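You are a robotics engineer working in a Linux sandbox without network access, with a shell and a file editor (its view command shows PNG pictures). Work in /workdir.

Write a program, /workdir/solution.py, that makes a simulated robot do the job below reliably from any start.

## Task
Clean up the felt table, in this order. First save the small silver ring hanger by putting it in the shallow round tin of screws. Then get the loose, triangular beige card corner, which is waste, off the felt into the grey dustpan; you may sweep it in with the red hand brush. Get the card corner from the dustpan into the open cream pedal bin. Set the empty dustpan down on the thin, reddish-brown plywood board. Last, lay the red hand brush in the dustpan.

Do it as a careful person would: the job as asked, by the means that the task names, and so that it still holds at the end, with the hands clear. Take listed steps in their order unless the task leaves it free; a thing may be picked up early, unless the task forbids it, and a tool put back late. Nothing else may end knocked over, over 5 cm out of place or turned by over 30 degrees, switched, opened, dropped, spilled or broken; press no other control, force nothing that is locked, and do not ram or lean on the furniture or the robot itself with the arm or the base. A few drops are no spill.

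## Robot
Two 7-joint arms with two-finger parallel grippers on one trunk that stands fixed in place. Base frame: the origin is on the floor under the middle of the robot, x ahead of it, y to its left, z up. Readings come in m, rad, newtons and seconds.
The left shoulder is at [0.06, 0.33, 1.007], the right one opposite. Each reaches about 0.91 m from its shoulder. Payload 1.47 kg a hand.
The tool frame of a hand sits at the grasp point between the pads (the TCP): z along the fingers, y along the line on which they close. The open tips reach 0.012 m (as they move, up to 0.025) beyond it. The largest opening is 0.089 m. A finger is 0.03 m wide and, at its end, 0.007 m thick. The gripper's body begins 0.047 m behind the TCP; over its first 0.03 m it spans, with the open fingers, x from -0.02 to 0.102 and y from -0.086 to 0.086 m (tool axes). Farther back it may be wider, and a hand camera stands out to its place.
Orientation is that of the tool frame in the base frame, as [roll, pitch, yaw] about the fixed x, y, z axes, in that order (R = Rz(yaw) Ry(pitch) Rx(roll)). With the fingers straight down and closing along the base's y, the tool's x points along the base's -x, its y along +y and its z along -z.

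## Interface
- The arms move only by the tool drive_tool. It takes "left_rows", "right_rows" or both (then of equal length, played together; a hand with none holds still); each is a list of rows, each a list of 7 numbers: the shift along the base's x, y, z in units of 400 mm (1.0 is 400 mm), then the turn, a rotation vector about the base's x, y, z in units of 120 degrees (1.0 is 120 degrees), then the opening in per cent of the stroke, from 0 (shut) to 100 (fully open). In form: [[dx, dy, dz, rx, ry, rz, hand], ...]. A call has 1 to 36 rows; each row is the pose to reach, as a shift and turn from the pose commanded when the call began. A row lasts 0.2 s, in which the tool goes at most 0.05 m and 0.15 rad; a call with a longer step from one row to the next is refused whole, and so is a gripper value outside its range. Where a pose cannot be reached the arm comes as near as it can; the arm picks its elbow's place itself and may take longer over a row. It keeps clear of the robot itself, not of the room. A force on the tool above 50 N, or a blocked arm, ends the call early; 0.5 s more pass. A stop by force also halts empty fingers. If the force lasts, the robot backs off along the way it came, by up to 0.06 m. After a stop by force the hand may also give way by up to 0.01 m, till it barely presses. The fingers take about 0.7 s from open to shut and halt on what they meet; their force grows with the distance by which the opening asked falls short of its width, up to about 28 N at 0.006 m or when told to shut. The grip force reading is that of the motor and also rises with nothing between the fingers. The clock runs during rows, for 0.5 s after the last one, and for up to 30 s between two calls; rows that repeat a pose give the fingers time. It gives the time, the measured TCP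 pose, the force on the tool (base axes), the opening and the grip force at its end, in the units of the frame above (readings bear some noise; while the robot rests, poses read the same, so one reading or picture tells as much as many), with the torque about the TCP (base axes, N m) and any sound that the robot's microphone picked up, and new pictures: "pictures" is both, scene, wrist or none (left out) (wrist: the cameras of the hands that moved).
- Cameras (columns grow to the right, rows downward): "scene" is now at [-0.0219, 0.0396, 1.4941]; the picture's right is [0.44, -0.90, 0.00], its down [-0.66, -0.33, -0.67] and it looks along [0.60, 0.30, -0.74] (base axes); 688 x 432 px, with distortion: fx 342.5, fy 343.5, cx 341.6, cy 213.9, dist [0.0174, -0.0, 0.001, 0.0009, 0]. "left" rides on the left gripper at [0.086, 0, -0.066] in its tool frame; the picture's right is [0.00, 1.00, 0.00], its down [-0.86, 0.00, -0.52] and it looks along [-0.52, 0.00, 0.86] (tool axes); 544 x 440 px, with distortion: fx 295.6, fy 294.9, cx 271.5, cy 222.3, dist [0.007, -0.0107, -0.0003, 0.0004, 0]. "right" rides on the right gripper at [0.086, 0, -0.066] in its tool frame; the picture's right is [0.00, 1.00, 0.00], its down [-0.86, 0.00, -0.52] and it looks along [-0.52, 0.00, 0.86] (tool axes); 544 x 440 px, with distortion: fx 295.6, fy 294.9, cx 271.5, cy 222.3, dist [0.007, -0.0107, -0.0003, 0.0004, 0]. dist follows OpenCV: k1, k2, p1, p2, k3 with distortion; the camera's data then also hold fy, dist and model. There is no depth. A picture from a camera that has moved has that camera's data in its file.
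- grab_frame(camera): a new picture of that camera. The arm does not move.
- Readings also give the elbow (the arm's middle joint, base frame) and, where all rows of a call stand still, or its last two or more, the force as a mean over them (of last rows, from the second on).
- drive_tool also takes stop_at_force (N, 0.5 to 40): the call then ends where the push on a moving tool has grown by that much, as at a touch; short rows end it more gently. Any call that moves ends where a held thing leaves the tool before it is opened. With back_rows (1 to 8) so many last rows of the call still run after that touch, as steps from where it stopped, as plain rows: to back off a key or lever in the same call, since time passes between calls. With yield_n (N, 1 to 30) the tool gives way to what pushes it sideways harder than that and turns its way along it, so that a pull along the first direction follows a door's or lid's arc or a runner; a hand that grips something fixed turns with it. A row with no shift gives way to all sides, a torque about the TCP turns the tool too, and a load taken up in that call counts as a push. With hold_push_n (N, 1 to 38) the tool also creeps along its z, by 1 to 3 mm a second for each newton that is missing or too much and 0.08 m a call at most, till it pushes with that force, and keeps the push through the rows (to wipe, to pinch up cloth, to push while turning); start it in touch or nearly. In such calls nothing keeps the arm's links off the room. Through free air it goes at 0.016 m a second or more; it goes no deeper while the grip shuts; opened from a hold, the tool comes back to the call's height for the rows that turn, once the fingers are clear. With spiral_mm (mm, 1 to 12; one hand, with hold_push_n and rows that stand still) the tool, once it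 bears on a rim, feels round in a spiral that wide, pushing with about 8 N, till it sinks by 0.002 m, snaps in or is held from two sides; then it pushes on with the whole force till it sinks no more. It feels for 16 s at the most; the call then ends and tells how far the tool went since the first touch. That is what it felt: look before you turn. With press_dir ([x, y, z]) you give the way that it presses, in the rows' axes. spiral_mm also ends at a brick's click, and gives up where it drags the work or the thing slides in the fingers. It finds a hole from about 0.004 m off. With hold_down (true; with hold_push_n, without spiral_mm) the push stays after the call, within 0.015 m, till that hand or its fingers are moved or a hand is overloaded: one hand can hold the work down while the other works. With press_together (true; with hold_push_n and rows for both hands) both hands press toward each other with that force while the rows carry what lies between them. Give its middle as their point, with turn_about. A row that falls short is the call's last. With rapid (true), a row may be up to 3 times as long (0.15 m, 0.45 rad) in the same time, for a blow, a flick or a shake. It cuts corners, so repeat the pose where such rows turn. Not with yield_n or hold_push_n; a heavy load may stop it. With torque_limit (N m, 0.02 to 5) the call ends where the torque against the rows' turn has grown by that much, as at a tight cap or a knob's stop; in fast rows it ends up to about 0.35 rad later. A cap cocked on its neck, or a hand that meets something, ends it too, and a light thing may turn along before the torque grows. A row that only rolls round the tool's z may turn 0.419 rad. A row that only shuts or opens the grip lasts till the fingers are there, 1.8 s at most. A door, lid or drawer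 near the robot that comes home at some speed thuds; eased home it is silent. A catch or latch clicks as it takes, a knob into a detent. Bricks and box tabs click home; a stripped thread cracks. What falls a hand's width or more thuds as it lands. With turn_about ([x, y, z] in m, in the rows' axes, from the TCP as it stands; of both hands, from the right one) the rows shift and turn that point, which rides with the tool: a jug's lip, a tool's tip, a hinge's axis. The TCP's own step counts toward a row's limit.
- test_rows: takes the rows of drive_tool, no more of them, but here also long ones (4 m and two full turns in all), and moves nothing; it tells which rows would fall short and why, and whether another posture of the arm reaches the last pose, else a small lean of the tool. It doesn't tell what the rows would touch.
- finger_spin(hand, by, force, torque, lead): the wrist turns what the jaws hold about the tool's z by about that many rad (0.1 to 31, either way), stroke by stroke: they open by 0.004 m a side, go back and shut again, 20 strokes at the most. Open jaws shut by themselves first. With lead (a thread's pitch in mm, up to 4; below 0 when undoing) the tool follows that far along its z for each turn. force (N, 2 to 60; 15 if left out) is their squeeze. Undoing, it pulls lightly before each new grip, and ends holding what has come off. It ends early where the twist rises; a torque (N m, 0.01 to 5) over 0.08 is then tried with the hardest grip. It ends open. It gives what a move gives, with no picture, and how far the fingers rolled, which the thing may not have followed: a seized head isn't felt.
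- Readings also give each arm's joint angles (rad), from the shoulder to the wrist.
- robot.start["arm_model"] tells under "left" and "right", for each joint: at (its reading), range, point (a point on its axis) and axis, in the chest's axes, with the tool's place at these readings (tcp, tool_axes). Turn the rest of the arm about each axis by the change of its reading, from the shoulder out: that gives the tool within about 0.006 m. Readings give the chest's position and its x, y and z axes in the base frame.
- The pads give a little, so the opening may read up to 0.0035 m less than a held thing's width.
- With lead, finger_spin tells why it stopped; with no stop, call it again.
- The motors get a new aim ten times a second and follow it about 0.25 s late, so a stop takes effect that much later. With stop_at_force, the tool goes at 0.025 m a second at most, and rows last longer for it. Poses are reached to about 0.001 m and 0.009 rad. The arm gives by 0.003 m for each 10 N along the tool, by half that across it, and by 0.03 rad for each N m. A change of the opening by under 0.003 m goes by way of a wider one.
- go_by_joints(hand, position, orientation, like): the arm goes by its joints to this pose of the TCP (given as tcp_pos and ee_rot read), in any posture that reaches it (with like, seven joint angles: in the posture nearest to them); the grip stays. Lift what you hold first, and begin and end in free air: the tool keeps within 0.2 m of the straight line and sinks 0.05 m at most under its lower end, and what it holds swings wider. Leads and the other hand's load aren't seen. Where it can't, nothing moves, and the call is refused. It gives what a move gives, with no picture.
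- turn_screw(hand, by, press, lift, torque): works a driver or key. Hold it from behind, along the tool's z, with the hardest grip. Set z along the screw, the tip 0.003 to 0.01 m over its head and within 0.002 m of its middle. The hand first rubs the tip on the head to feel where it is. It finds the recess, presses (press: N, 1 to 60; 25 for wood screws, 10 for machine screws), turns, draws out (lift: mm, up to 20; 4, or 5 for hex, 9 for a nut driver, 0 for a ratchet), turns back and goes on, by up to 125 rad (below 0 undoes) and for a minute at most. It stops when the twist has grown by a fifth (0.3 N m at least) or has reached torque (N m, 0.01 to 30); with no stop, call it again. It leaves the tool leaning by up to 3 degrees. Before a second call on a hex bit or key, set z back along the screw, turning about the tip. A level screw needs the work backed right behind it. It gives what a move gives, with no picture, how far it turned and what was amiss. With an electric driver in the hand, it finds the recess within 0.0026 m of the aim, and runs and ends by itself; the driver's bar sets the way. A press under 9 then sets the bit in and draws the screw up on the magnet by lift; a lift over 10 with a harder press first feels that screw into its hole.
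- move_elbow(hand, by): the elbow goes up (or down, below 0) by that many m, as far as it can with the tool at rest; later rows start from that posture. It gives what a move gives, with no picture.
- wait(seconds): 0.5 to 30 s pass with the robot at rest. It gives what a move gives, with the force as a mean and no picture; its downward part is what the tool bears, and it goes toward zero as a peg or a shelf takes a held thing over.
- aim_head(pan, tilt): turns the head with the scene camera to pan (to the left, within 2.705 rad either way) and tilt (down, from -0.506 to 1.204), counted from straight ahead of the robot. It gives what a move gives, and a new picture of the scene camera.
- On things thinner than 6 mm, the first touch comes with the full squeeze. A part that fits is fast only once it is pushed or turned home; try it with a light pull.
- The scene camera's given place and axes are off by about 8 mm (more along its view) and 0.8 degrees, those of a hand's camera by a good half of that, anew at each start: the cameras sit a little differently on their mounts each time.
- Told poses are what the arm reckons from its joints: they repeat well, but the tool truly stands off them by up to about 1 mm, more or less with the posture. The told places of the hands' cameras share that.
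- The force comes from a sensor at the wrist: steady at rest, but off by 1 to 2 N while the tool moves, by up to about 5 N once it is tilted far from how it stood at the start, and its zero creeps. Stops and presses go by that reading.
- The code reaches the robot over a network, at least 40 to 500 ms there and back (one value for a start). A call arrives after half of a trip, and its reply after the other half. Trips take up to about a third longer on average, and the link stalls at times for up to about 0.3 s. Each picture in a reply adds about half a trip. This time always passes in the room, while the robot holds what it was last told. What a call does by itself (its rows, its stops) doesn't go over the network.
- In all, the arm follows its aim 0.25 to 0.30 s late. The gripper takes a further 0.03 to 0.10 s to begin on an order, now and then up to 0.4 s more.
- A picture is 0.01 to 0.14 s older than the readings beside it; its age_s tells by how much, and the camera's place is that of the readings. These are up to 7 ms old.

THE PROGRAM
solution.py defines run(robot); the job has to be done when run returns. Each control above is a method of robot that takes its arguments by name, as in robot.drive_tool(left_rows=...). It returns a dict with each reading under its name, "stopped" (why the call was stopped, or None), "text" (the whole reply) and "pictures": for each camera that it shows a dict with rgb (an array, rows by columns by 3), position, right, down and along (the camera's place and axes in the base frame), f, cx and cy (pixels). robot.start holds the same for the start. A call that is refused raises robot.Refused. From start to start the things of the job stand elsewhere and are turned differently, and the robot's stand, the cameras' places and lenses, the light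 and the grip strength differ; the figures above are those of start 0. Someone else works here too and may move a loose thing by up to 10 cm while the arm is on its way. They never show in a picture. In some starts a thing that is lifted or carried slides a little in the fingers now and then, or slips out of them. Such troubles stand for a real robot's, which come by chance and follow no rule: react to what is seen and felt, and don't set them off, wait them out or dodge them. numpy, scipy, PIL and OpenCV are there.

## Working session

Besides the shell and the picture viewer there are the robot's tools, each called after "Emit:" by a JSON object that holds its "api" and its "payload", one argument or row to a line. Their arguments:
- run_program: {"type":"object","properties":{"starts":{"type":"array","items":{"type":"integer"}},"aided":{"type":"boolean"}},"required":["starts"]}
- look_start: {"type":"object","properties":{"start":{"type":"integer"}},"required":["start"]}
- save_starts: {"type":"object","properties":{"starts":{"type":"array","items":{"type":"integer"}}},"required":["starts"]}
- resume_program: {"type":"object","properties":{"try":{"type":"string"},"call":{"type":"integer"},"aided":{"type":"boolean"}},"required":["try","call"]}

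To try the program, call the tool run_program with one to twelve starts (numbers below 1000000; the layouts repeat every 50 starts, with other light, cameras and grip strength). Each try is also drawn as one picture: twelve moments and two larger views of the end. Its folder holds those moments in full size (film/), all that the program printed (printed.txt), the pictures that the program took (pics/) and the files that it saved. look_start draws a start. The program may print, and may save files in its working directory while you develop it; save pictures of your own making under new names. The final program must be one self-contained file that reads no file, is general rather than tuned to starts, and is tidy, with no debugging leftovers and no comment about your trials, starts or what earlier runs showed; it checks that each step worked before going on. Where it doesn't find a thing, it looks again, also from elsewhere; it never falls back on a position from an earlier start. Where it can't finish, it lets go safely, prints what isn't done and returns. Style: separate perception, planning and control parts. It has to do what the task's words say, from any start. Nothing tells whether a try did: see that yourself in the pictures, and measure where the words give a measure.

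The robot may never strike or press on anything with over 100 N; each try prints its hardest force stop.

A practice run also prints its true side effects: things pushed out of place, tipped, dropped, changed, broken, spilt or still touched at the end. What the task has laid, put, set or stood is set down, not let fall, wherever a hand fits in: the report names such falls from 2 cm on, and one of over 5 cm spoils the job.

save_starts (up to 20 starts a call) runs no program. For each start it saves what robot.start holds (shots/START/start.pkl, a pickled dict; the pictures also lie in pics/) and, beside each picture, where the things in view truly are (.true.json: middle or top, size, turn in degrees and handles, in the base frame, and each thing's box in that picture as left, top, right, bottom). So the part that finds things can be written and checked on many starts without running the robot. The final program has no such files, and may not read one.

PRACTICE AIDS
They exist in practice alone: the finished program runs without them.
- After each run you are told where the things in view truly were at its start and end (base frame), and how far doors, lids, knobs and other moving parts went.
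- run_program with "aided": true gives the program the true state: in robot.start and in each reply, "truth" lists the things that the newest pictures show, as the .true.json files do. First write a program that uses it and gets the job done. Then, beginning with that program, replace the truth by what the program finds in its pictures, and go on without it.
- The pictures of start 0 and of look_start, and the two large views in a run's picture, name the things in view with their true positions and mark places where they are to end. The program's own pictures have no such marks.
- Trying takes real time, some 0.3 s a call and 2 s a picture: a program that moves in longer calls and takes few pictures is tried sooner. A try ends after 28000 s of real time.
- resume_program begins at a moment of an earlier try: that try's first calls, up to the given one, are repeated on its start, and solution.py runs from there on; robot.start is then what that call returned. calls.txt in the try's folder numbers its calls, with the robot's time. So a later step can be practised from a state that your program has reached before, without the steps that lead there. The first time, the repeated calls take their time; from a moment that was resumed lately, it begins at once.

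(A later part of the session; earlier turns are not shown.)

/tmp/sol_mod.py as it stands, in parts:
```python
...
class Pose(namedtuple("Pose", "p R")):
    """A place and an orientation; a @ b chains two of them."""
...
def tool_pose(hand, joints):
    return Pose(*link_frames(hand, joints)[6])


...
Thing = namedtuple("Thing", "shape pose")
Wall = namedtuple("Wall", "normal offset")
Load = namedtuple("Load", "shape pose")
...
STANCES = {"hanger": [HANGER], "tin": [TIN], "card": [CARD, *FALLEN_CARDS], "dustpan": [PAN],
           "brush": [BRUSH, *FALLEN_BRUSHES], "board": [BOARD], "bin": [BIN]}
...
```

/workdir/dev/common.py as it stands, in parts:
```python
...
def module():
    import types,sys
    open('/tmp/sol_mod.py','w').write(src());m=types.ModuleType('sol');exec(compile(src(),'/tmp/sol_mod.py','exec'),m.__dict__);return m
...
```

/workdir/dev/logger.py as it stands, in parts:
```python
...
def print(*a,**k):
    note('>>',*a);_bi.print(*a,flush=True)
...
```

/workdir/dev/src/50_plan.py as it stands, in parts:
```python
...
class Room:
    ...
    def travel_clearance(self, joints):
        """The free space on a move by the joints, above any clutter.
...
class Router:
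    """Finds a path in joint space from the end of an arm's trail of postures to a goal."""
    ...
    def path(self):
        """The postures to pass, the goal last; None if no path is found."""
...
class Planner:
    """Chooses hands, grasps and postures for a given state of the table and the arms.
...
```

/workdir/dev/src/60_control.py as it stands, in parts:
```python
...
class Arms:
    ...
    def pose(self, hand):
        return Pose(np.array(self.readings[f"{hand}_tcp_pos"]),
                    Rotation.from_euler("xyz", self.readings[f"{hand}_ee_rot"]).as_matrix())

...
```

```bash
cd /workdir; cat dev/src/60_control.py dev/src/70_job.py
```

```text
# ======================================================================================
# Control
# ======================================================================================

LIGHT_SQUEEZE = 0.0025


class Mishap(Trouble):
    """Something went otherwise than planned; the step can be tried again."""


class NoWay(Mishap):
    """An arm cannot be brought into a posture."""


class Knock(Mishap):
    """An arm has met something on its way."""


class OutOfReach(Mishap):
    """The load has to be set down and taken anew."""


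class Arms:
    """Gives the robot its orders, and keeps its readings, the working hand and what that holds."""

    def __init__(self, robot):
        self.robot, self.readings = robot, dict(robot.start)
        self.opening = {hand: self.width(hand) for hand in HANDS}
        self.hand, self.load = None, None

    def call(self, control, **arguments):
        reply = getattr(self.robot, control)(**arguments)
        self.readings.update(reply)
        return reply

    def joints(self, hand):
        return np.array(self.readings[f"{hand}_joint angles"])

    def pose(self, hand):
        return Pose(np.array(self.readings[f"{hand}_tcp_pos"]),
                    Rotation.from_euler("xyz", self.readings[f"{hand}_ee_rot"]).as_matrix())

    def width(self, hand):
        return self.readings[f"{hand}_gripper_width"]

    def balls(self):
        """Centres and radii of balls round both arms as they stand."""
        arms = [arm_balls(hand, self.joints(hand), hand_balls(self.width(hand))) for hand in HANDS]
        return np.vstack([arm[0] for arm in arms]), np.concatenate([arm[1] for arm in arms])

    def carried(self):
        return [Thing(self.load.shape, self.pose(self.hand) @ self.load.pose)] if self.load else []

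    def play(self, hand, rows, **options):
        """Play rows of (shift, turn, opening); True if nothing stopped them."""
        scaled = [[*(shift / 0.4), *(spin / np.radians(120)), min(100.0, 100 * opening / FULL_OPENING)]
                  for shift, spin, opening in rows]
        return not self.call("drive_tool", **{f"{hand}_rows": scaled}, pictures="none", **options)["stopped"]

    def drive(self, hand, corners, step=0.022, **options):
        """Take the tool along straight lines through some poses; True if nothing stopped it."""
        poses = polyline([self.pose(hand), *corners], step, 0.09)[1:]
        for first in range(0, len(poses), 36):
            start = self.pose(hand)
            rows = [(pose.p - start.p, start.turn_to(pose), self.opening[hand]) for pose in poses[first:first + 36]]
            if not self.play(hand, rows, **options):
                return False
        return True

    def set_opening(self, hand, opening, steps=1):
        openings = np.linspace(self.width(hand), opening, steps + 1)[1:]
        self.opening[hand] = opening
        self.play(hand, [(np.zeros(3), np.zeros(3), max(value, 0.0)) for value in openings])

    def grips(self):
        """Whether the working hand holds anything; a slack grip is tightened to make sure."""
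        if self.opening[self.hand] > 0 and self.readings[f"{self.hand}_gripper_force"] < 4:
            self.set_opening(self.hand, 0.0, steps=2)
        return self.width(self.hand) > 0.0012

    def go(self, hand, joints):
        """Move by the joints; False if the robot finds no way there."""
        pose = tool_pose(hand, joints)
        try:
            reply = self.call("go_by_joints", hand=hand, position=pose.p.tolist(), like=joints.tolist(),
                              orientation=Rotation.from_matrix(pose.R).as_euler("xyz").tolist())
        except self.robot.Refused:
            return False
        if reply["stopped"] and "left the tool" not in reply["stopped"]:
            raise Knock("the arm has met something")
        return True

    def match_elbow(self, hand, joints):
        """Bring the elbow to the height that it has in a posture."""
        rise = link_frames(hand, joints)[2][0][2] - link_frames(hand, self.joints(hand))[2][0][2]
        if abs(rise) > 0.005:
            self.call("move_elbow", hand=hand, by=float(rise))


class Mover:
    """Takes the arms from one posture to another, round everything that is in the way."""

    JOINT_STEP = 0.5

    def __init__(self, arms, eyes):
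        self.arms, self.eyes = arms, eyes
        self.shunned, self.barred, self.rng = [], [], np.random.default_rng(0)
        self.trails = {hand: [] for hand in HANDS}

    def planner(self):
        joints = {hand: self.arms.joints(hand) for hand in HANDS}
        return Planner(self.eyes.obstacles(), self.eyes.walls, self.eyes.front, joints, self.shunned, self.barred)

    def room(self, hand):
        load = self.arms.load if hand == self.arms.hand else None
        return self.planner().room(hand, self.arms.width(hand) + (0.02 if load else 0), load)

    def travel(self, hand, goal):
        margin = TRAVEL_MARGIN
        for _ in range(8):
            trail = self.trails[hand] + [self.arms.joints(hand)]
            path = Router(self.room(hand), trail, goal, margin, self.barred, self.rng).path()
            if path is None:
                margin /= 2
                if margin < 0.005:
                    break
                continue
            stray = self.pass_through(hand, path)
            if stray is None:
                return
            self.barred.append((hand, stray))
            if np.allclose(stray, goal):
                raise NoWay("the arm does not take a posture")
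        self.barred.append((hand, goal))
        raise NoWay("no free way for the arm")

    def pass_through(self, hand, path):
        """Follow a path in short steps; gives the first posture that the arm did not take, if any."""
        for a, b in zip([self.arms.joints(hand), *path], path):
            for step in np.linspace(a, b, int(abs(b - a).max() / self.JOINT_STEP) + 2)[1:]:
                if not self.step_to(hand, step):
                    return step
                self.check_load()
                meant, taken = arm_balls(hand, np.array([step, self.arms.joints(hand)]), PALM_BALLS)[0]
                if norm(meant - taken).max() > 0.025 and not np.allclose(step, path[-1]):
                    return step
        return None

    def step_to(self, hand, joints):
        """One move by the joints; after a knock the arm goes back, and does not try that posture again."""
        before = self.arms.joints(hand)
        self.trails[hand].append(before)
        try:
            return self.arms.go(hand, joints)
        except Knock:
            self.barred.append((hand, joints))
            self.arms.go(hand, before)
            raise

    def use(self, hand):
        """Make a hand the working one, with the other arm out of its way."""
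        if hand != self.arms.hand:
            self.rest(other_hand(hand))
            self.arms.hand = hand

    def rest(self, hand, places=DRAWN_IN):
        self.travel(hand, self.planner().rest(hand, places))

    def check_load(self):
        if self.arms.load and not self.arms.grips():
            (shape, pose), self.arms.load = self.arms.carried()[0], None
            self.eyes.expect(shape, pose)
            raise Mishap(f"the {shape.name} slipped out of the fingers")

    def view_from_above(self, point, distance):
        """A hand camera's picture of a point; None if no hand gets there."""
        first = self.arms.hand or "left"
        hands = [first] if self.arms.load else [first, other_hand(first)]
        found = self.planner().vantage(point, distance, hands, self.arms.load)
        if not found:
            return None
        hand, joints = found
        with suppress(NoWay):
            self.use(hand)
            if not self.arms.load:
                self.arms.set_opening(hand, FULL_OPENING)
            self.travel(hand, joints)
            return self.eyes.from_hand(hand)
        return None


class Handler(Mover):
    """Takes things and sets them down, looking again at every stage."""

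    def line_is_free(self, room, line, taking):
        """Whether the arm, as it stands, can take the tool along a line."""
        corners = [self.arms.pose(room.hand), *line]
        clearance = room.along(self.arms.joints(room.hand)[None], polyline(corners, 0.03))[0][0]
        return clearance > -2 * GRAZE and room.tool_fits(polyline(corners, 0.015)[::-1], taking, 2 * GRAZE)

    def approach(self, visit, load, opening, aim, taking):
        """Go to just short of the inner end of a line, and shift the line twice to where the aim tells."""
        hand, line = self.arms.hand, visit.line
        self.travel(hand, visit.entry)
        if not self.line_is_free(self.planner().room(hand, opening, load), line, taking):
            self.arms.match_elbow(hand, visit.entry)
        try:
            for hovering in (False, True):
                line = moved_line(line, aim())
                room = self.planner().room(hand, opening, load)
                if not self.line_is_free(room, line[-1:] if hovering else line[1:], taking):
                    raise Mishap("the way down is not free")
                if not hovering and not self.arms.drive(hand, hover_line(line, not taking)[1:]):
                    self.check_load()
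                    raise Mishap("the hand met something")
        except Mishap:
            self.leave(line)
            raise
        return line

    def leave(self, line):
        """Back out along a line from wherever the tool stands on it."""
        here = self.arms.pose(self.arms.hand)
        way = hover_line(line, bool(self.arms.load))[::-1]
        self.arms.drive(self.arms.hand, [pose for pose in way[:-1] if pose.p[2] > here.p[2] + 0.002] + way[-1:])
        self.check_load()

    def close_in(self, end, force):
        """Go the last short way, and stop at a touch; a touch well short of the end has to be felt twice."""
        hand = self.arms.hand
        for _ in range(2):
            self.arms.drive(hand, [self.arms.pose(hand).toward(end, 0.2), end], stop_at_force=force)
            if norm(self.arms.pose(hand).p - end.p) < 0.015:
                return

    def sighted(self, name):
        """A thing as the working hand's camera sees it now."""
        if not self.eyes.check(self.arms.hand, name):
            raise Mishap(f"the {name} is not where it was")
        return self.eyes.things[name]

    def take(self, plan):
        """Pick up a thing as planned."""
        hand, shape, grasp, load = plan.hand, plan.shape, plan.grasp, plan.grasp.load

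        def aim():
            thing = self.sighted(shape.name)
            if thing.shape is not shape:
                raise Mishap(f"the {shape.name} lies on another side")
            return thing.pose @ grasp.pose

        self.shunned.append((hand, plan.pick.line[-1]))
        self.use(hand)
        self.arms.set_opening(hand, grasp.opening)
        line = self.approach(plan.pick, load, grasp.opening, aim, True)
        self.close_in(line[-1], 4)
        if norm(self.arms.pose(hand).p - line[-1].p) < 0.004:
            shut = grasp.width - LIGHT_SQUEEZE if shape is HANGER else 0.0
            self.arms.set_opening(hand, shut, steps=2 + int(60 * grasp.opening))
            if self.arms.grips() and 0.3 * grasp.width < self.arms.width(hand) < grasp.width + 0.016:
                self.arms.load = load
                self.leave(line)
                self.shunned.pop()
                return
            self.arms.set_opening(hand, grasp.opening)
        self.leave(line)
        raise Mishap(f"the fingers did not get hold of the {shape.name}")

    def put(self, goals, touch, target=None):
        """Take the load to the best of some goals and let go of it; they go along with a named target."""
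        hand, load = self.arms.hand, self.arms.load
        found = self.planner().best_goal(self.room(hand), goals, self.arms.joints(hand)[None], np.zeros(1))
        if not found:
            raise OutOfReach(f"the {load.shape.name} cannot be brought to its place like this")
        visit = found[3]
        end = visit.line[-1]
        on_target = target and self.eyes.things[target].pose.inverse() @ end
        self.shunned.append((hand, end))
        line = self.approach(visit, load, self.arms.width(hand) + 0.02,
                             lambda: self.sighted(target).pose @ on_target if target else end, False)
        self.shunned.pop()
        self.close_in(line[-1].raised(-0.006 if touch else 0), touch or 3)
        if self.arms.grips():
            self.let_go()
        self.leave(line)

    def put_straight_down(self):
        """Lower the load till it touches whatever is beneath, and let go of it."""
        start = self.arms.pose(self.arms.hand)
        self.close_in(start.raised(TABLE - start.p[2]), 4)
        self.let_go()
        self.arms.drive(self.arms.hand, [start])

    def let_go(self):
        (shape, pose), width = self.arms.carried()[0], self.arms.width(self.arms.hand)
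        self.arms.load = None
        self.arms.set_opening(self.arms.hand, width + np.clip(width, 0.015, 0.02), steps=3)
        self.eyes.expect(shape, pose)


def moved_line(line, end):
    """A line shifted and turned to a new end; a large change is a mishap."""
    if norm(end.p - line[-1].p) > 0.035 or norm(line[-1].turn_to(end)) > 0.6:
        raise Mishap("something has moved")
    return [Pose(pose.p + end.p - line[-1].p, end.R) for pose in line]


# ======================================================================================
# The job
# ======================================================================================

# touch: the force at which the thing counts as set down; 0 where it is let go in a vessel.
Step = namedtuple("Step", "name target goals touch words")
STEPS = [
    Step("hanger", "tin", goals_in_tin, 0, "put the hanger in the screw tin"),
    Step("card", "dustpan", card_goals_in_pan, 3, "get the card corner into the dustpan"),
    Step("card", "bin", goals_in_bin, 0, "get the card corner from the dustpan into the bin"),
    Step("dustpan", "board", goals_on_board, 6, "set the dustpan down on the board"),
    Step("brush", "dustpan", brush_goals_in_pan, 6, "lay the brush in the dustpan"),
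]
VESSEL = {step.name: step.target for step in STEPS if not step.touch}


def lies_on(thing, base):
    """Whether the card or the brush lies in the dustpan, or the dustpan's body on the board."""
    if thing.shape is PAN:
        foot = thing.pose.place(box(*PAN_BODY.T.ravel(), 0, 0))
        return all(covers(base, -BOARD_HALF - 0.015, BOARD_HALF + 0.015, point) for point in foot)
    if thing.shape.name == "card":
        return covers(base, PAN_BODY[0] + 0.015, PAN_BODY[1] - 0.015, middle_of(thing))
    head = thing.pose.place(thing.shape.parts[-1].points)
    return (covers(base, (-0.03, -0.09), (0.125, 0.09), middle_of(thing))
            and all(covers(base, PAN_BODY[0] - 0.015, PAN_BODY[1] + 0.015, point) for point in head))


class Job:
    """Always works on the first step whose result does not stand."""

    MISHAPS = 18
    LOOKS = 14
    RELAY_ABOVE = 4.0
    HAND_ROOM = 0.1

    def __init__(self, robot):
        self.arms = Arms(robot)
        self.eyes = Eyes(self.arms)
        self.handler = Handler(self.arms, self.eyes)
        self.taken_from, self.mishaps = {}, 0
        self.stowed, self.set_down = set(), set()

    def survey(self):
        """Find the things with the head; the arm that hides the bin's lid is swung aside for it."""
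        eyes = self.eyes
        views = eyes.start_views()
        for angle in (-0.45, 0.2, 0.85):
            views.append(eyes.from_head(0.6 * heading(angle) + TABLE * UP))
        eyes.find("bin", views)
        place = eyes.whereabouts("bin")[0]
        with suppress(Mishap):
            self.handler.use("left" if place[1] > 0 else "right")
            self.handler.rest(self.arms.hand, SWUNG_ACROSS)
        views.append(eyes.from_head(place + BIN_HEIGHT * UP))
        eyes.things.pop("bin", None)
        if not eyes.find("bin", views):
            raise Trouble("the bin is not in sight")
        eyes.lid_seen = True
        for name in ("dustpan", "board", "card", "tin", "brush", "hanger"):
            eyes.find(name, views)
        eyes.map_room(views)

    def may_be_stowed(self, name):
        if name not in VESSEL or name not in self.taken_from:
            return False
        middle, reach = self.eyes.whereabouts(name)
        return norm(self.eyes.things[VESSEL[name]].pose.p - middle) < reach

    def views_of(self, name):
        """Ever new pictures of where a thing may be, the likeliest places first."""
        eyes, cells = self.eyes, self.eyes.CELLS.points(TABLE)
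        middle, reach = eyes.whereabouts(name)
        radius = STANCES[name][0].radius
        if self.arms.hand:
            yield eyes.from_hand(self.arms.hand)
        yield eyes.from_head(middle)
        if self.arms.load and self.arms.load.shape.radius > 0.1:
            self.park()
        if self.may_be_stowed(name):
            vessel = eyes.things[VESSEL[name]]
            yield self.handler.view_from_above(vessel.pose.p + 0.02 * UP, 0.2 + vessel.shape.highs[0, 2])
        unseen = eyes.table_cells() & (norm(cells - middle) < reach - radius)
        for _ in range(2 if name in self.set_down and self.may_be_stowed(name) else self.LOOKS):
            if not unseen.any():
                return
            blind = unseen & eyes.blind_spots()
            likely = cells[blind if blind.any() else unseen]
            nearest = likely[norm(likely - middle).argmin()]
            spot = likely[norm(likely - nearest) < 0.14].mean(0)
            unseen &= norm(cells - nearest) > 0.06
            view = self.handler.view_from_above(spot, np.clip(12 * radius, 0.26, 0.48))
            if view:
                yield view
                unseen &= ~eyes.shows(view, 25 * radius, eyes.others(name))

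    def search(self, name):
        """Look for a thing about its last place; True if it is seen there or in its vessel."""
        views = []
        for view in filter(None, self.views_of(name)):
            views = views[-1:] + [view]
            self.eyes.review([view], but=name)
            inside = self.may_be_stowed(name) and self.eyes.sees_inside(VESSEL[name], view)
            if not (inside and name in self.set_down) and self.eyes.find(name, views):
                return True
            if inside:
                self.stow(name)
                return True
        return False

    def stow(self, name):
        self.stowed.add(name)
        del self.eyes.things[name]

    def locate(self, name):
        """Make sure where a thing is. One let go in its vessel and not seen outside counts as inside."""
        if name in self.stowed or self.eyes.knows(name) or name in self.eyes.things and self.search(name):
            return
        if name in self.set_down and self.may_be_stowed(name):
            self.stow(name)
            return
        self.eyes.doubted[name] = self.eyes.ANYWHERE
        if not self.search(name):
            raise Trouble(f"the {name} is not to be found")

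    def stands(self, step):
        """Whether the result of a step stands, as far as is known."""
        things, name = self.eyes.things, step.name
        if name in self.stowed or not step.touch or not {name, step.target} <= things.keys():
            return name in self.stowed
        return name in self.set_down | {"card"} and lies_on(things[name], things[step.target])

    def next_step(self):
        for step in STEPS:
            if not self.arms.load:
                self.locate(step.name)
            if not self.arms.load and step.name not in self.stowed:
                self.locate(step.target)
            if not self.stands(step):
                return step
        return None

    def spots_for(self, near, shape):
        return goals_on_felt(shape, self.eyes.CELLS, self.eyes.bare & self.eyes.table_cells(self.HAND_ROOM), near)

    def take(self, plan):
        name = plan.shape.name
        if name in VESSEL:
            self.set_down.discard(name)
        self.handler.take(plan)
        self.set_down.discard(name)
        self.taken_from[name] = self.eyes.things[name]

    def park(self):
        """Set the load down where it was taken or, if that is a tight place, rather on bare felt."""
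        held = self.arms.carried()[0]
        before = self.taken_from[held.shape.name]
        roomy = self.eyes.table_cells(1.5 * self.HAND_ROOM)[self.eyes.CELLS.index(middle_of(before))]
        goals = [Goal(before.pose, -1.0 if roomy else 2.0)] * (before.shape is held.shape)
        self.handler.put(by_cost(goals + self.spots_for(middle_of(held), held.shape)), 3)

    def fetch(self, step):
        """Pick up the thing of a step; where no one grasp will do, first move it to a better place."""
        thing, planner = self.eyes.things[step.name], self.handler.planner()
        goals = partial(step.goals, self.eyes.things[step.target])
        spots = partial(self.spots_for, middle_of(thing))
        plan = planner.transfer(thing, goals)
        cost = plan.cost if plan else 3 * self.RELAY_ABOVE
        relay = cost > self.RELAY_ABOVE and step.target != "bin" and planner.relay(thing, goals, spots, cost)
        if not (relay or plan):
            view = self.handler.view_from_above(middle_of(thing), 0.4)
            if view:
                self.eyes.review([view])
            raise Mishap(f"no hand can take the {step.name} to the {step.target}")
        self.take(relay or plan)
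        if relay:
            self.handler.put([relay.goal], 3)

    def work_on(self, step):
        """Bring a step one move nearer to its end."""
        load = self.arms.load
        if not load:
            self.fetch(step)
        elif load.shape.name != step.name:
            self.park()
        elif not self.eyes.knows(step.target):
            self.locate(step.target)
        else:
            try:
                self.handler.put(step.goals(self.eyes.things[step.target], load.shape), step.touch, step.target)
                self.set_down.add(step.name)
            except OutOfReach:
                self.park()
                raise

    def stand_back(self):
        """Draw the working arm in, and take a last look."""
        with suppress(Mishap):
            self.handler.rest(self.arms.hand)
        self.eyes.review([self.eyes.from_head(self.eyes.things["board"].pose.p)])

    def recover(self, mishap):
        """Count a mishap; after a knock, see whether the bin still stands where it did."""
        self.mishaps += self.MISHAPS / 3 if isinstance(mishap, Knock) else 1
        if self.mishaps >= self.MISHAPS:
            raise Trouble(f"{mishap}, and too much has gone wrong")
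        print(f"Trying again: {mishap}.")
        if isinstance(mishap, Knock):
            self.eyes.review([self.eyes.from_head(middle_of(self.eyes.things["bin"]))])

    def do(self):
        self.survey()
        checked = False
        for _ in range(4 * self.MISHAPS):
            try:
                step = self.next_step()
                if step:
                    checked = False
                    self.work_on(step)
                elif checked:
                    return
                else:
                    self.stand_back()
                    checked = True
            except Mishap as mishap:
                self.recover(mishap)
        raise Trouble("the results do not last")

    def give_up(self):
        """Set down whatever is held, and tell what is left to do."""
        for set_down in (self.park, self.park, self.handler.put_straight_down):
            with suppress(Exception):
                if self.arms.load:
                    set_down()
        for step in STEPS:
            if not self.stands(step):
                print(f"Not done: {step.words}.")


def run(robot):
    job = Job(robot)
    try:
        job.do()
        print("The table is cleaned up.")
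    except Exception as trouble:  # Whatever it is, nothing may be left hanging in the fingers.
        print(f"Stopping: {trouble}.")
        job.give_up()
```

```bash
cd /workdir; cat dev/src/40_eyes.py dev/src/55_goals.py dev/src/20_things.py
```

```text
# ======================================================================================
# Perception: keeping track of the table
# ======================================================================================

# The least fill, clear and seen with which a sighting counts.
LEAST = {"bin": (.80, .00, .35), "dustpan": (.80, .65, .45), "board": (.78, .58, .30), "card": (.70, .76, .60),
         "tin": (.73, .78, .70), "brush": (.62, .45, .45), "hanger": (.62, .88, .80)}
# How much less is needed of a thing that is seen about where it is known to be.
LENIENCY = np.array([.10, .22, .22])


def middle_of(thing):
    return thing.pose.place(thing.shape.middle)


def shows_well(view, thing):
    """Whether a camera is near enough to a thing, and looks down on it steeply enough."""
    ray = view.pose.p - thing.pose.p
    return norm(ray) < 35 * thing.shape.radius and ray[2] > 0.55 * norm(ray)


class Eyes:
    """Takes pictures and keeps the places of the things up to date.

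    A thing is doubted while its place is only a guess; the doubt tells how far off that may be.
    """

    CELLS = Grid(*TABLE_GRID, 0.02)
    NUDGE, ANYWHERE = 0.13, 3.0

    def __init__(self, arms):
        self.arms, self.cameras = arms, Cameras()
        self.things, self.doubted, self.missed = {}, {}, []
        self.front, self.walls, self.lid_seen = None, [], False
        self.seen, self.bare = np.zeros((2, *self.CELLS.shape), bool)

    def knows(self, name):
        return name in self.things and name not in self.doubted

    def expect(self, shape, pose):
        """Note where a thing should have come to rest."""
        x, y, _ = pose.place(shape.middle) - rot_z(pose.yaw) @ shape.middle
        self.things[shape.name] = resting(shape, x, y, pose.yaw, self.others(shape.name))
        self.doubted[shape.name] = self.NUDGE + 0.6 * max(0, pose.p[2] - TABLE)

    def whereabouts(self, name):
        """A point on the table, and the distance from it within which the whole of a thing lies."""
        if name not in self.things:
            return np.array([0.6, 0.3, TABLE]), self.ANYWHERE
        thing = self.things[name]
        return np.append(middle_of(thing)[:2], TABLE), self.doubted.get(name, self.NUDGE) + thing.shape.radius

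    def others(self, name):
        """The things that lie on the table, as far as is known, all but one."""
        held = self.arms.load and self.arms.load.shape.name
        return {key: thing for key, thing in self.things.items()
                if key not in (name, held) and self.doubted.get(key) != self.ANYWHERE}

    def obstacles(self):
        """The things to keep clear of; till the bin has been in full view, its lid may stand on any side."""
        if self.lid_seen or "bin" not in self.things:
            return self.things
        place = self.things["bin"].pose.p
        return {**self.things, **{yaw: Thing(BIN, Pose(place, rot_z(yaw))) for yaw in turns(8)}}

    def view(self, camera, picture):
        centres, radii = self.arms.balls()
        view = View(camera, picture, self.cameras, (centres, 1.1 * radii), self.others(None).values(),
                    self.arms.carried())
        self.cameras.add(view)
        return view

    def start_views(self):
        return [self.view(camera, picture) for camera, picture in self.arms.robot.start["pictures"].items()]

    def from_hand(self, hand):
        return self.view(hand, self.arms.call("grab_frame", camera=hand)["pictures"][hand])

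    def from_head(self, point):
        ray = point - HEAD
        tilt = np.clip(np.arctan2(-ray[2], norm(ray[:2])), -0.5, 1.2)
        reply = self.arms.call("aim_head", pan=float(bearing(ray)), tilt=float(tilt))
        return self.view("scene", reply["pictures"]["scene"])

    def backdrops(self, thing, views):
        return [Backdrop(view, thing.shape, thing.pose.p[2], self.others(thing.shape.name)) for view in views]

    def share_seen(self, name, views):
        thing = self.things[name]
        return max(share_in_sight(backdrop, thing) for backdrop in self.backdrops(thing, views))

    def counts(self, sighting):
        """Whether a sighting is good enough to be taken for the thing."""
        shape, known = sighting.thing.shape, self.things.get(sighting.thing.shape.name)
        in_place = (known and norm(middle_of(sighting.thing) - middle_of(known)) < 0.015 + 0.1 * shape.radius
                    and abs(wrap(sighting.thing.pose.yaw - known.pose.yaw)) * shape.radius < 0.07)
        return (np.array(sighting[2:]) >= LEAST[shape.name] - LENIENCY * bool(in_place)).all()

    def is_mirage(self, sighting, views):
        """Whether a thing seen from afar lies where a close look has already found nothing."""
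        thing = sighting.thing
        return not any(view.close for view in views) and any(
            name == thing.shape.name and norm(place - middle_of(thing)) < 0.02 for name, place in self.missed)

    def sightings(self, name, views):
        """The fits of a thing, on any of its sides, to the likeliest places where it may be."""
        known, others = self.things.get(name), self.others(name)
        middle, reach = self.whereabouts(name)
        bounds = np.maximum(middle[:2] - reach, TABLE_GRID[0]), np.minimum(middle[:2] + reach, TABLE_GRID[1])
        for shape in STANCES[name] if known else STANCES[name][:1]:
            backdrops = self.backdrops(Thing(shape, known.pose if known else Pose.flat(0, 0, 0)), views)
            anchor = known.pose if known and known.shape is shape else None
            starts = list(rough_places(shape, backdrops, others, bounds, 4 if reach > 0.5 else 2))
            for start in starts + [known] * bool(anchor):
                sighting = fit(start, backdrops, others, anchor)
                if (sighting and self.counts(sighting) and not self.is_mirage(sighting, views)
                        and norm((middle_of(sighting.thing) - middle)[:2]) < reach - 0.8 * shape.radius):
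                    as_known = anchor and (name in self.doubted or norm(anchor.turn_to(sighting.thing.pose)) < 0.6)
                    yield sighting._replace(score=sighting.score * (1.0 if as_known else 0.88))

    def find(self, name, views):
        """Look for a thing in some pictures; True if it is found."""
        best = max(self.sightings(name, views), key=lambda sighting: sighting.score, default=None)
        if best:
            self.things[name] = best.thing
            self.doubted.pop(name, None)
        return bool(best)

    def review(self, views, but=None):
        """Catch up with any thing that the pictures show to have moved."""
        for name, thing in self.others(but).items():
            good = [view for view in views if shows_well(view, thing)]
            if not good or self.share_seen(name, good) < max(0.6, LEAST[name][2]):
                continue
            sighting = self.knows(name) and fit(thing, self.backdrops(thing, good), self.others(name), thing.pose)
            if sighting and (np.array(sighting[2:]) >= LEAST[name]).all():
                self.things[name] = sighting.thing
            elif not (sighting and self.counts(sighting)) and not self.find(name, views):
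                self.doubted.setdefault(name, self.NUDGE)
        self.map_room(views)

    def belies(self, backdrop, thing):
        """Whether a picture in which a thing was not found shows that it has left its place."""
        name, share = thing.shape.name, share_in_sight(backdrop, thing)
        if share < max(0.3, LEAST[name][2] - 0.1):
            return False
        part = share < 0.5 and fit(thing, [backdrop], self.others(name), thing.pose)
        return not (part and part.fill > 0.55 and norm(middle_of(part.thing) - middle_of(thing)) < 0.015)

    def check(self, hand, name):
        """Measure a thing again from close by; False if it should be in sight but is not found."""
        thing, views = self.things[name], [self.from_hand(hand)]
        found = self.find(name, views)
        if not found and thing.shape.radius > 0.2:
            views.append(self.from_head(middle_of(thing)))
            found = self.find(name, views[1:])
        if not found and any(self.belies(backdrop, thing) for backdrop in self.backdrops(thing, views)):
            self.doubted.setdefault(name, self.NUDGE)
            self.missed += [(name, middle_of(thing))] * (name == "hanger")
        self.review(views, but=name)
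        return self.knows(name)

    def sees_inside(self, vessel, view):
        """Whether a picture shows the hanger in the tin, or the card in the bin."""
        thing = self.things[vessel]
        if vessel == "tin":
            return norm(view.pose.p - thing.pose.p) < 0.4 and hanger_in_tin(view, thing) > 0.41
        return card_in_bin(view, thing) > 6e-4

    def map_room(self, views):
        """Note the table's edge, the frame at its end, and where the felt is bare."""
        things = self.others(None)
        self.front = self.front or table_front(views, things)
        frame = "bin" in things and find_frame(views, things, self.front)
        if frame and (not self.walls or -0.04 < frame.offset - self.walls[0].offset < 0):
            self.walls = [frame]
        for view in views:
            shown = self.shows(view, 1.3, things)
            self.seen |= shown
            self.bare[shown] = view.sample(grow(view.felt, -2), self.CELLS.points(TABLE))[shown] > 0.9

    def shows(self, view, farthest, things):
        """The cells of the table that a picture shows between some things, from no farther than a distance."""
        points = self.CELLS.points(TABLE)
        in_sight = grow(view.free & ~view.shadow(things.values(), TABLE + 0.012), -3)
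        return (view.sample(in_sight, points) > 0.99) & (norm(points - view.pose.p) < farthest)

    def table_cells(self, margin=0.0):
        """The cells of the table on which a thing may lie within reach, a margin off the bin and the frame."""
        points = self.CELLS.points(TABLE + 0.01)
        across, edge = self.front
        cells = np.minimum(*(norm(points - shoulder) for shoulder in SHOULDER.values())) < 1.0
        cells &= (points @ across > edge) & (norm(points - self.things["bin"].pose.p) > BIN_RADIUS + margin / 2)
        for wall in self.walls:
            cells &= points @ wall.normal < wall.offset - margin
        return cells

    def blind_spots(self):
        """The larger patches of the table that no picture has shown yet."""
        return grow(grow(self.table_cells() & ~self.seen, -1), 1)


# ======================================================================================
# Planning: where things are to go
# ======================================================================================

def by_cost(goals):
    return sorted(goals, key=lambda goal: goal.cost)


def tilted_goals(shape, middles, tilts, tilt_cost):
    """Goals that bring the middle of a thing to given points, at any turn and some tilt."""
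    goals = []
    for (middle, cost), tilt in product(middles, np.radians(tilts)):
        for toward, yaw in product(turns(8), turns(6)) if tilt else product([0], turns(12)):
            axes = rot_z(toward) @ rot_y(tilt) @ rot_z(yaw - toward)
            place = middle + 0.5 * shape.radius * np.sin(tilt) * UP - axes @ shape.middle
            goals.append(Goal(Pose(place, axes), cost + tilt_cost * tilt ** 2))
    return by_cost(goals)


def goals_in_tin(tin, shape):
    """Poses of the hanger just above the screws."""
    return tilted_goals(shape, [(tin.pose.place((0, 0, 0.0125 + shape.middle[2])), 0)], (0, 15, 30, 42), 4.0)


def goals_in_bin(bin_, shape):
    """Poses of the card in the bin's mouth, on the side away from the lid."""
    spots = [(0, -0.025, -0.03, 0), (0, -0.03, 0.015, 0.5)]
    middles = [(bin_.pose.place((x, y, BIN_HEIGHT + z)), cost) for x, y, z, cost in spots]
    return tilted_goals(shape, middles, (0, 25, 50, 70), 0.5)


def card_goals_in_pan(pan, shape):
    spots = [(0.05, 0, 0), (0.075, 0, 0.3), (0.06, 0.04, 0.4), (0.06, -0.04, 0.4)]
    middles = [(pan.pose.place((x, y, PAN_FLOOR + shape.middle[2])), cost) for x, y, cost in spots]
    return tilted_goals(shape, middles, (0,), 0)


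def goals_on_board(board, shape):
    """Poses of the dustpan with its whole body on the board, the nearer to the middle the better."""
    goals = []
    body = box(*PAN_BODY.T.ravel(), 0, 0)
    for yaw in turns(24):
        spread = (body @ rot_z(yaw).T)[:, :2]
        low, high = -BOARD_HALF - spread.min(0) + 0.008, BOARD_HALF - spread.max(0) - 0.008
        if (low > high + 0.002).any():
            continue
        inset = np.minimum(0.012, (high - low) / 2)
        ideal = np.clip(0, low + inset, high - inset)
        places = [np.clip(ideal + step, low, high) for step in [0, *ring(0.035, 0, 6)[:, :2]]]
        for place in np.unique(np.round(places, 3), axis=0):
            pose = Pose.flat(*place, yaw, BOARD_TOP)
            overhang = max(0, (abs(pose.place(shape.corners)[:, :2]) - BOARD_HALF).max())
            edge = np.minimum(place - low, high - place).min()
            goals.append(Goal(board.pose @ pose, 12 * norm(place) + 8 * overhang + 40 * max(0, 0.012 - edge)))
    return by_cost(goals)


@lru_cache(maxsize=None)
def brush_places(shape):
    """Poses in the pan's frame with the brush's head on the floor, clear of the walls and the handle."""
    points = np.vstack([np.linspace(part.points[:, None], part.points[None], 31).reshape(-1, 3)
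                        for part in shape.parts])
    points = np.unique(np.round(points / 0.004) * 0.004, axis=0)
    goals = []
    for yaw in turns(24):
        turned, head = (p @ rot_z(yaw).T + PAN_FLOOR * UP for p in (points, shape.parts[2].points))
        fitting = []
        for x, y in product(np.arange(0.02, 0.111, 0.015), np.arange(-0.06, 0.061, 0.015)):
            place = (x, y, 0) - rot_z(yaw) @ (shape.middle * [1, 1, 0])
            low, high = (head + place).min(0), (head + place).max(0)
            room = min(low[0] + 0.034, 0.16 - high[0], low[1] + 0.1185, 0.1185 - high[1])
            if room > 0.009:
                cost = 12 * np.hypot(x - 0.04, y) + 50 * max(0, 0.02 - room) + 10 * max(0, high[0] - 0.128)
                fitting.append(Goal(Pose.flat(*place[:2], yaw, PAN_FLOOR), cost))
        clear = (goal for goal in by_cost(fitting) if box_distance(
            (turned + goal.pose.p * [1, 1, 0])[:, None], PAN.lows[2:], PAN.highs[2:]).min() > 0.003)
        goals += islice(clear, 2)
    return by_cost(goals)


def brush_goals_in_pan(pan, shape):
    return [Goal(pan.pose @ goal.pose, goal.cost) for goal in brush_places(shape)]


def goals_on_felt(shape, grid, bare, near):
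    """Places for a thing with bare felt all round it, the nearer to a point the better."""
    goals, half = [], int(shape.radius / grid.cell) + 5
    for yaw in turns(12):
        plan = np.zeros((2 * half + 1,) * 2, np.uint8)
        paint(plan, ((shape.corners - shape.middle) @ rot_z(yaw).T)[:, 1::-1] / grid.cell + half, 1)
        plan = grow(plan, 2)
        fits = correlate(bare.astype(np.float32), plan) > plan.sum() - 0.5
        for middle in grid.points(TABLE)[::3, ::3][fits[::3, ::3]]:
            pose = Pose(middle - rot_z(yaw) @ (shape.middle * [1, 1, 0]), rot_z(yaw))
            goals.append(Goal(pose, 2 * norm((middle - near)[:2])))
    return by_cost(goals)

# ======================================================================================
# Models of the things
# ======================================================================================

Part = namedtuple("Part", "points colour")
Grip = namedtuple("Grip", "point width cost rolls", defaults=[(0,)])
Thing = namedtuple("Thing", "shape pose")
Wall = namedtuple("Wall", "normal offset")
Load = namedtuple("Load", "shape pose")


class Shape:
    """A thing as it rests on a level surface: its convex parts and the places to take it by.

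    At a grip the jaws shut along the thing's y, or rolled about its x by one of the grip's rolls.
    The fingers may lean along its x by any of the leans. Rolls and leans are given in degrees.
    The fingertips stay above the floor, a height in the thing's frame. A thing that is too large
    to be known by its outline in a close picture has lines: chains of points along its plainest edges.
    """

    def __init__(self, name, parts, grips=(), leans=(0,), floor=0.001, lines=(), upright=Pose.flat(0, 0, 0, 0)):
        self.name, self.parts, self.grips, self.leans, self.floor = name, parts, grips, leans, floor
        self.upright = upright
        self.edges = np.array([pair for line in lines for pair in zip(line, line[1:])])
        self.lows = np.array([part.points.min(0) for part in parts])
        self.highs = np.array([part.points.max(0) for part in parts])
        self.corners = np.vstack([part.points for part in parts])
        self.middle = (self.lows.min(0) + self.highs.max(0)) / 2
        self.radius = norm(self.corners - self.middle).max()

    def distance(self, points):
        return box_distance(points[..., None, :], self.lows, self.highs).min(-1)

    @cached_property
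    def skin(self):
        """Points spread over the thing, the outermost ones first."""
        cloud = np.vstack([np.linspace(part.points[:, None], part.points[None], 7).reshape(-1, 3)
                           for part in self.parts])
        gap = norm(cloud - self.middle)
        chosen = []
        while gap.max() > min(0.03, 0.6 * self.radius) or not chosen:
            chosen.append(cloud[gap.argmax()])
            to_new = norm(cloud - chosen[-1])
            gap = np.minimum(gap, to_new) if len(chosen) > 1 else to_new
        return np.array(chosen)

    def tipped(self, by, grips):
        """The same thing resting on another side."""
        floor = (self.corners @ by.T)[:, 2].min()
        moved = Pose(-floor * UP, by)
        parts = [Part(moved.place(part.points), part.colour) for part in self.parts]
        grips = [grip._replace(point=moved.place(grip.point)) for grip in grips]
        return Shape(self.name, parts, grips, self.leans, upright=moved)


def bar(start, end, width):
    """A bar along x; each of its ends is (x, lowest z, highest z)."""
    return np.array([(x, y, z) for x, *heights in (start, end)
                     for y in (-width / 2, width / 2) for z in heights])


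def drum(bottom, top):
    """A round body; its bottom and its top are each (radius, z)."""
    return np.vstack([ring(*bottom), ring(*top)])


def wire(a, b):
    return np.vstack([box(-.001, .001, -.001, .001, -.001, .001) + end for end in (a, b)])


HANGER = Shape("hanger", [
    Part(np.vstack([box(-.011, .005, -.0058, .0058, 0, .002), ring(.0064, .001, 8) - (.011, 0, 0)]), "mirror"),
    *(Part(wire(a, b) * (1, side, 1), "mirror") for side in (-1, 1) for a, b in (
        ((.004, .0052, .002), (.011, .0063, .009)), ((.011, .0063, .009), (.0145, 0, .0125)))),
], [Grip((.006, y, .002), .015, 25 * abs(y)) for y in (0, .004, -.004)], leans=(0, 12, 25), floor=0.0005)

TIN_RADIUS = 0.041
TIN = Shape("tin", [Part(drum((TIN_RADIUS, 0), (TIN_RADIUS, .014)), "steel")])


def wedge(bottom, top):
    return np.array([(x, y, z) for x, y in ((-.038, 0), (.038, 0), (0, .038)) for z in (bottom, top)])


CARD = Shape("card", [Part(wedge(0, .026), "card or shade"), Part(wedge(.026, .027), "card")],
             [Grip((0, .019, .012), .038, 0)], leans=(0, 15, -15, 30))
FALLEN_CARDS = [Shape("card", [Part(wedge(0, .027), "card")], leans=CARD.leans).tipped(by, [Grip(point, .027, 0)])
                for by, point in ((rot_x(np.pi / 2), (0, .012, .0135)),
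                                  (rot_x(np.pi / 2) @ rot_z(-0.75 * np.pi), (0, .016, .0135)))]

PAN_FLOOR = 0.003
PAN_BODY = np.array([(-.046, -.1225), (.1715, .1225)])
PAN = Shape("dustpan", [
    Part(box(-.044, .128, -.1225, .1225, 0, PAN_FLOOR), "grey"),
    Part(box(.128, .1715, -.1225, .1225, 0, .002), "dark"),
    Part(box(-.046, -.034, -.1225, .1225, 0, .05), "grey"),
    *(Part(bar(start, end, .004) + (0, side * .1205, 0), "grey") for side in (-1, 1) for start, end in (
        ((-.044, 0, .05), (.005, 0, .05)), ((.005, 0, .05), (.06, 0, .034)),
        ((.06, 0, .034), (.16, 0, .006)))),
    Part(bar((-.044, .033, .051), (-.1715, .047, .064), .024), "grey"),
], [Grip((.03, side * .1205, .026), .004, 0) for side in (-1, 1)],
    leans=(0, 15, -15, 30, -30, 45, -45), floor=PAN_FLOOR + 0.003, lines=[
    *(np.array([(-.044, 0, .05), (.005, 0, .05), (.06, 0, .034), (.11, 0, .02), (.16, 0, .006)]) + (0, y, 0)
      for y in (-.121, .121)),
    *(np.linspace((x, -.12, z), (x, .12, z), 5) for x, z in ((-.045, .05), (.128, .003), (.1715, .001))),
    *(np.linspace((-.05, y, .047), (-.16, y, .06), 3) for y in (-.012, .012))])

HANDLE_GRIPS = [Grip((x, 0, z), .023, cost, (0, 15, -15, 30, -30, 62, -62, 72, -72)) for x, z, cost in (
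    (-.04, .061, .3), (-.08, .063, .9), (-.118, .066, 1.8))]


def head_grips(z, width, rolls=(0,)):
    return [Grip((x, 0, z), width, cost, rolls) for x, cost in ((.035, 0), (.075, .2), (.105, .6), (.125, 1.0))]


BRUSH = Shape("brush", [
    Part(box(-.017, .138, -.017, .017, .046, .063), "red"),
    Part(bar((.005, .049, .069), (-.135, .057, .076), .022), "red"),
    Part(box(-.012, .14, -.018, .018, 0, .046), "bristle"),
], head_grips(.056, .035, (0, 12, -12, 22, -22, 30, -30)) + HANDLE_GRIPS, leans=(0, 15, -15, 30, -30, 45, 58, 70))
FALLEN_BRUSHES = [
    *(BRUSH.tipped(rot_x(side * np.pi / 2), head_grips(.0315, .06) + HANDLE_GRIPS) for side in (1, -1)),
    BRUSH.tipped(rot_x(np.pi) @ rot_y(-0.05), head_grips(.035, .03) + HANDLE_GRIPS)]

BOARD_HALF = np.array([.195, .145])
BOARD_TOP = 0.004
BOARD = Shape("board", [Part(box(-.195, .195, -.145, .145, 0, BOARD_TOP), "wood")])

BIN_RADIUS, BIN_HEIGHT, LID_MIDDLE = 0.125, 0.345, np.array([0, .143, .474])


class BinShape(Shape):
    """The open bin: its y axis points to the upright lid."""

    def distance(self, points):
        """The distance from its wall, lid and fittings, with room for a misjudged lid."""
        share = np.clip(points[..., 2] / BIN_HEIGHT, 0, 1)
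        wall = np.hypot(norm(points[..., :2]) - (.112 + .006 * share), points[..., 2] - share * BIN_HEIGHT)
        from_lid = points - LID_MIDDLE
        lid = np.hypot(np.maximum(norm(from_lid[..., ::2]) - BIN_RADIUS, 0), from_lid[..., 1])
        fittings = box_distance(points[..., None, :], self.lows[3:], self.highs[3:]) - (.022, .018, .005)
        return np.minimum.reduce([wall - .011, lid - .022, fittings.min(-1)])


BIN = BinShape("bin", [
    Part(drum((.119, .022), (.12, .34)), "cream"),
    Part(drum((BIN_RADIUS, .34), (BIN_RADIUS, BIN_HEIGHT)), "dark"),
    Part(drum((.123, -.008), (.123, .008)) @ rot_x(np.radians(86)).T + LID_MIDDLE, "cream"),
    Part(box(-.028, .028, .121, .138, .328, .35), "dark"),
    Part(box(-.024, .024, .148, .16, .598, .616), "dark"),
    Part(box(-.04, .04, -.18, -.11, .01, .046), "dark"),
], lines=[np.resize(ring(.121, BIN_HEIGHT), (29, 3))])

FRAME_LEAN = 0.13

STANCES = {"hanger": [HANGER], "tin": [TIN], "card": [CARD, *FALLEN_CARDS], "dustpan": [PAN],
           "brush": [BRUSH, *FALLEN_BRUSHES], "board": [BOARD], "bin": [BIN]}
```

```bash
cd /workdir; cat > dev/t75.py <<'E'
import sys,time;sys.path.insert(0,'/workdir/dev')
from common import *
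S=module()
np.set_printoptions(precision=3,suppress=True,linewidth=200)
D=pickle.load(open('/workdir/dev/routes/zz75.pkl','rb'))
d=D[1]
things={n_:S.Thing(S.STANCES[n_][i],S.Pose(p,R)) for n_,(i,p,R) in d['things'].items() if isinstance(n_,str)}
load=d['load'] and S.Load(S.STANCES[d['load'][0]][d['load'][1]],S.Pose(*d['load'][2:]))
pl=S.Planner(things,[S.Wall(*w) for w in d['walls']],d['front'],d['joints'])
room=pl.room(d['hand'],d['width'],load);start=d['joints'][d['hand']]
print(things['bin'].pose.p,things['bin'].pose.yaw,d['walls'],d['width'])
tr=np.array(list(d['trail'])+[start])
c=room.travel_clearance(tr)
for q,cc in zip(tr,c): print(q,round(cc,3),S.tool_pose('left',q).p)
print('goal',d['goal'],room.travel_clearance(d['goal'][None]),S.tool_pose('left',d['goal']).p)
for m in (0.03,0.015,0.0075):
  for seed in range(2):
    t=time.process_time();p=S.Router(room,list(tr),d['goal'],m,[],np.random.default_rng(seed)).path();print(m,seed,p and len(p),round(time.process_time()-t,1))
    if p: print(np.array(p))
E
OMP_NUM_THREADS=1 timeout 300 python3 dev/t75.py
```

```text
[0.283 0.533 0.8  ] 1.609308988537882 [(array([ 0.   ,  0.992, -0.13 ]), np.float64(0.6350062967217612))] 0.0608
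[ 0.698 -0.459 -0.061  1.281 -0.037  2.32  -2.524] 0.014 [0.224 0.229 1.336]
[ 0.276 -0.524  0.283  1.34   0.141  2.173 -2.391] 0.071 [0.203 0.154 1.336]
[-0.169 -0.571  0.646  1.396  0.311  2.023 -2.265] 0.036 [0.224 0.063 1.299]
[-0.653 -0.614  1.031  1.457  0.485  1.861 -2.145] 0.041 [ 0.299 -0.01   1.218]
[-1.168 -0.689  1.41   1.517  0.689  1.714 -2.059] 0.06 [ 0.409 -0.028  1.1  ]
[-1.3   -0.752  1.384  1.719  0.752  1.607 -1.573] 0.071 [0.469 0.06  1.043]
[-1.421 -0.817  1.356  1.93   0.808  1.491 -1.091] 0.065 [0.499 0.168 0.989]
[-1.546 -0.89   1.328  2.138  0.873  1.388 -0.564] 0.056 [0.494 0.284 0.942]
[-1.581 -0.958  1.475  1.799  0.899  1.379 -0.237] 0.054 [0.567 0.157 0.972]
[-1.618 -1.047  1.609  1.457  0.946  1.386  0.086] 0.051 [0.587 0.001 0.974]
[-1.651 -0.972  1.688  1.257  0.948  1.361  0.487] 0.049 [ 0.585 -0.085  1.025]
[-1.534 -0.869  1.337  1.375  0.759  1.602  0.654] 0.051 [0.553 0.068 1.139]
[-1.346 -0.712  0.991  1.494  0.518  1.817  0.876] 0.06 [0.465 0.216 1.219]
[-1.141 -0.592  0.754  1.534  0.436  1.991  1.045] 0.08 [0.394 0.263 1.24 ]
[-1.283 -0.698  0.585  1.597  0.429  2.11   0.991] 0.076 [0.34 0.33 1.25]
[-1.037 -0.576  0.763  1.806  0.339  1.838  1.494] 0.074 [0.395 0.293 1.156]
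[-0.838 -0.485  0.948  2.021  0.276  1.569  1.967] 0.075 [0.409 0.222 1.05 ]
[-0.641 -0.38   1.155  2.22   0.195  1.306  2.44 ] 0.062 [0.372 0.139 0.947]
[-0.995 -0.443  1.045  1.979  0.173  1.447  2.142] 0.063 [0.458 0.265 1.054]
[-1.358 -0.522  0.942  1.744  0.159  1.585  1.831] 0.06 [0.459 0.412 1.167]
[-1.731 -0.593  0.859  1.497  0.141  1.735  1.522] 0.044 [0.392 0.521 1.274]
[-1.798 -0.487  0.829  1.478  0.094  2.012  1.627] 0.04 [0.313 0.531 1.245]
[-1.655 -0.806  0.977  1.592  0.23   1.974  1.58 ] 0.049 [0.391 0.384 1.198]
[-1.536 -0.815  1.166  1.845  0.644  1.726  1.367] 0.057 [0.471 0.273 1.061]
[-1.428 -0.827  1.354  2.1    1.073  1.457  1.157] 0.064 [0.495 0.163 0.949]
[-1.466 -0.826  1.382  1.986  1.016  1.428  0.824] 0.062 [0.522 0.155 0.972]
[-1.508 -0.871  1.398  1.878  0.99   1.424  0.476] 0.059 [0.546 0.145 0.991]
[-1.562 -0.871  1.436  1.862  0.92   1.403  0.002] 0.055 [0.553 0.172 0.982]
[-1.623 -0.869  1.482  1.843  0.846  1.379 -0.469] 0.051 [0.561 0.199 0.973]
[-1.684 -0.873  1.524  1.82   0.775  1.365 -0.948] 0.047 [0.567 0.226 0.965]
[-1.738 -0.874  1.566  1.806  0.702  1.337 -1.415] 0.044 [0.572 0.252 0.958]
[-1.794 -0.866  1.607  1.794  0.632  1.309 -1.897] 0.041 [0.578 0.279 0.953]
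goal [ 0.27   1.307 -1.817  1.179  1.687  1.919  1.519] [0.046] [0.683 0.541 0.977]
0.03 0 None 4.0
0.03 1 None 4.0
0.015 0 None 4.6
0.015 1 None 4.6
0.0075 0 None 4.8
0.0075 1 None 4.7
```

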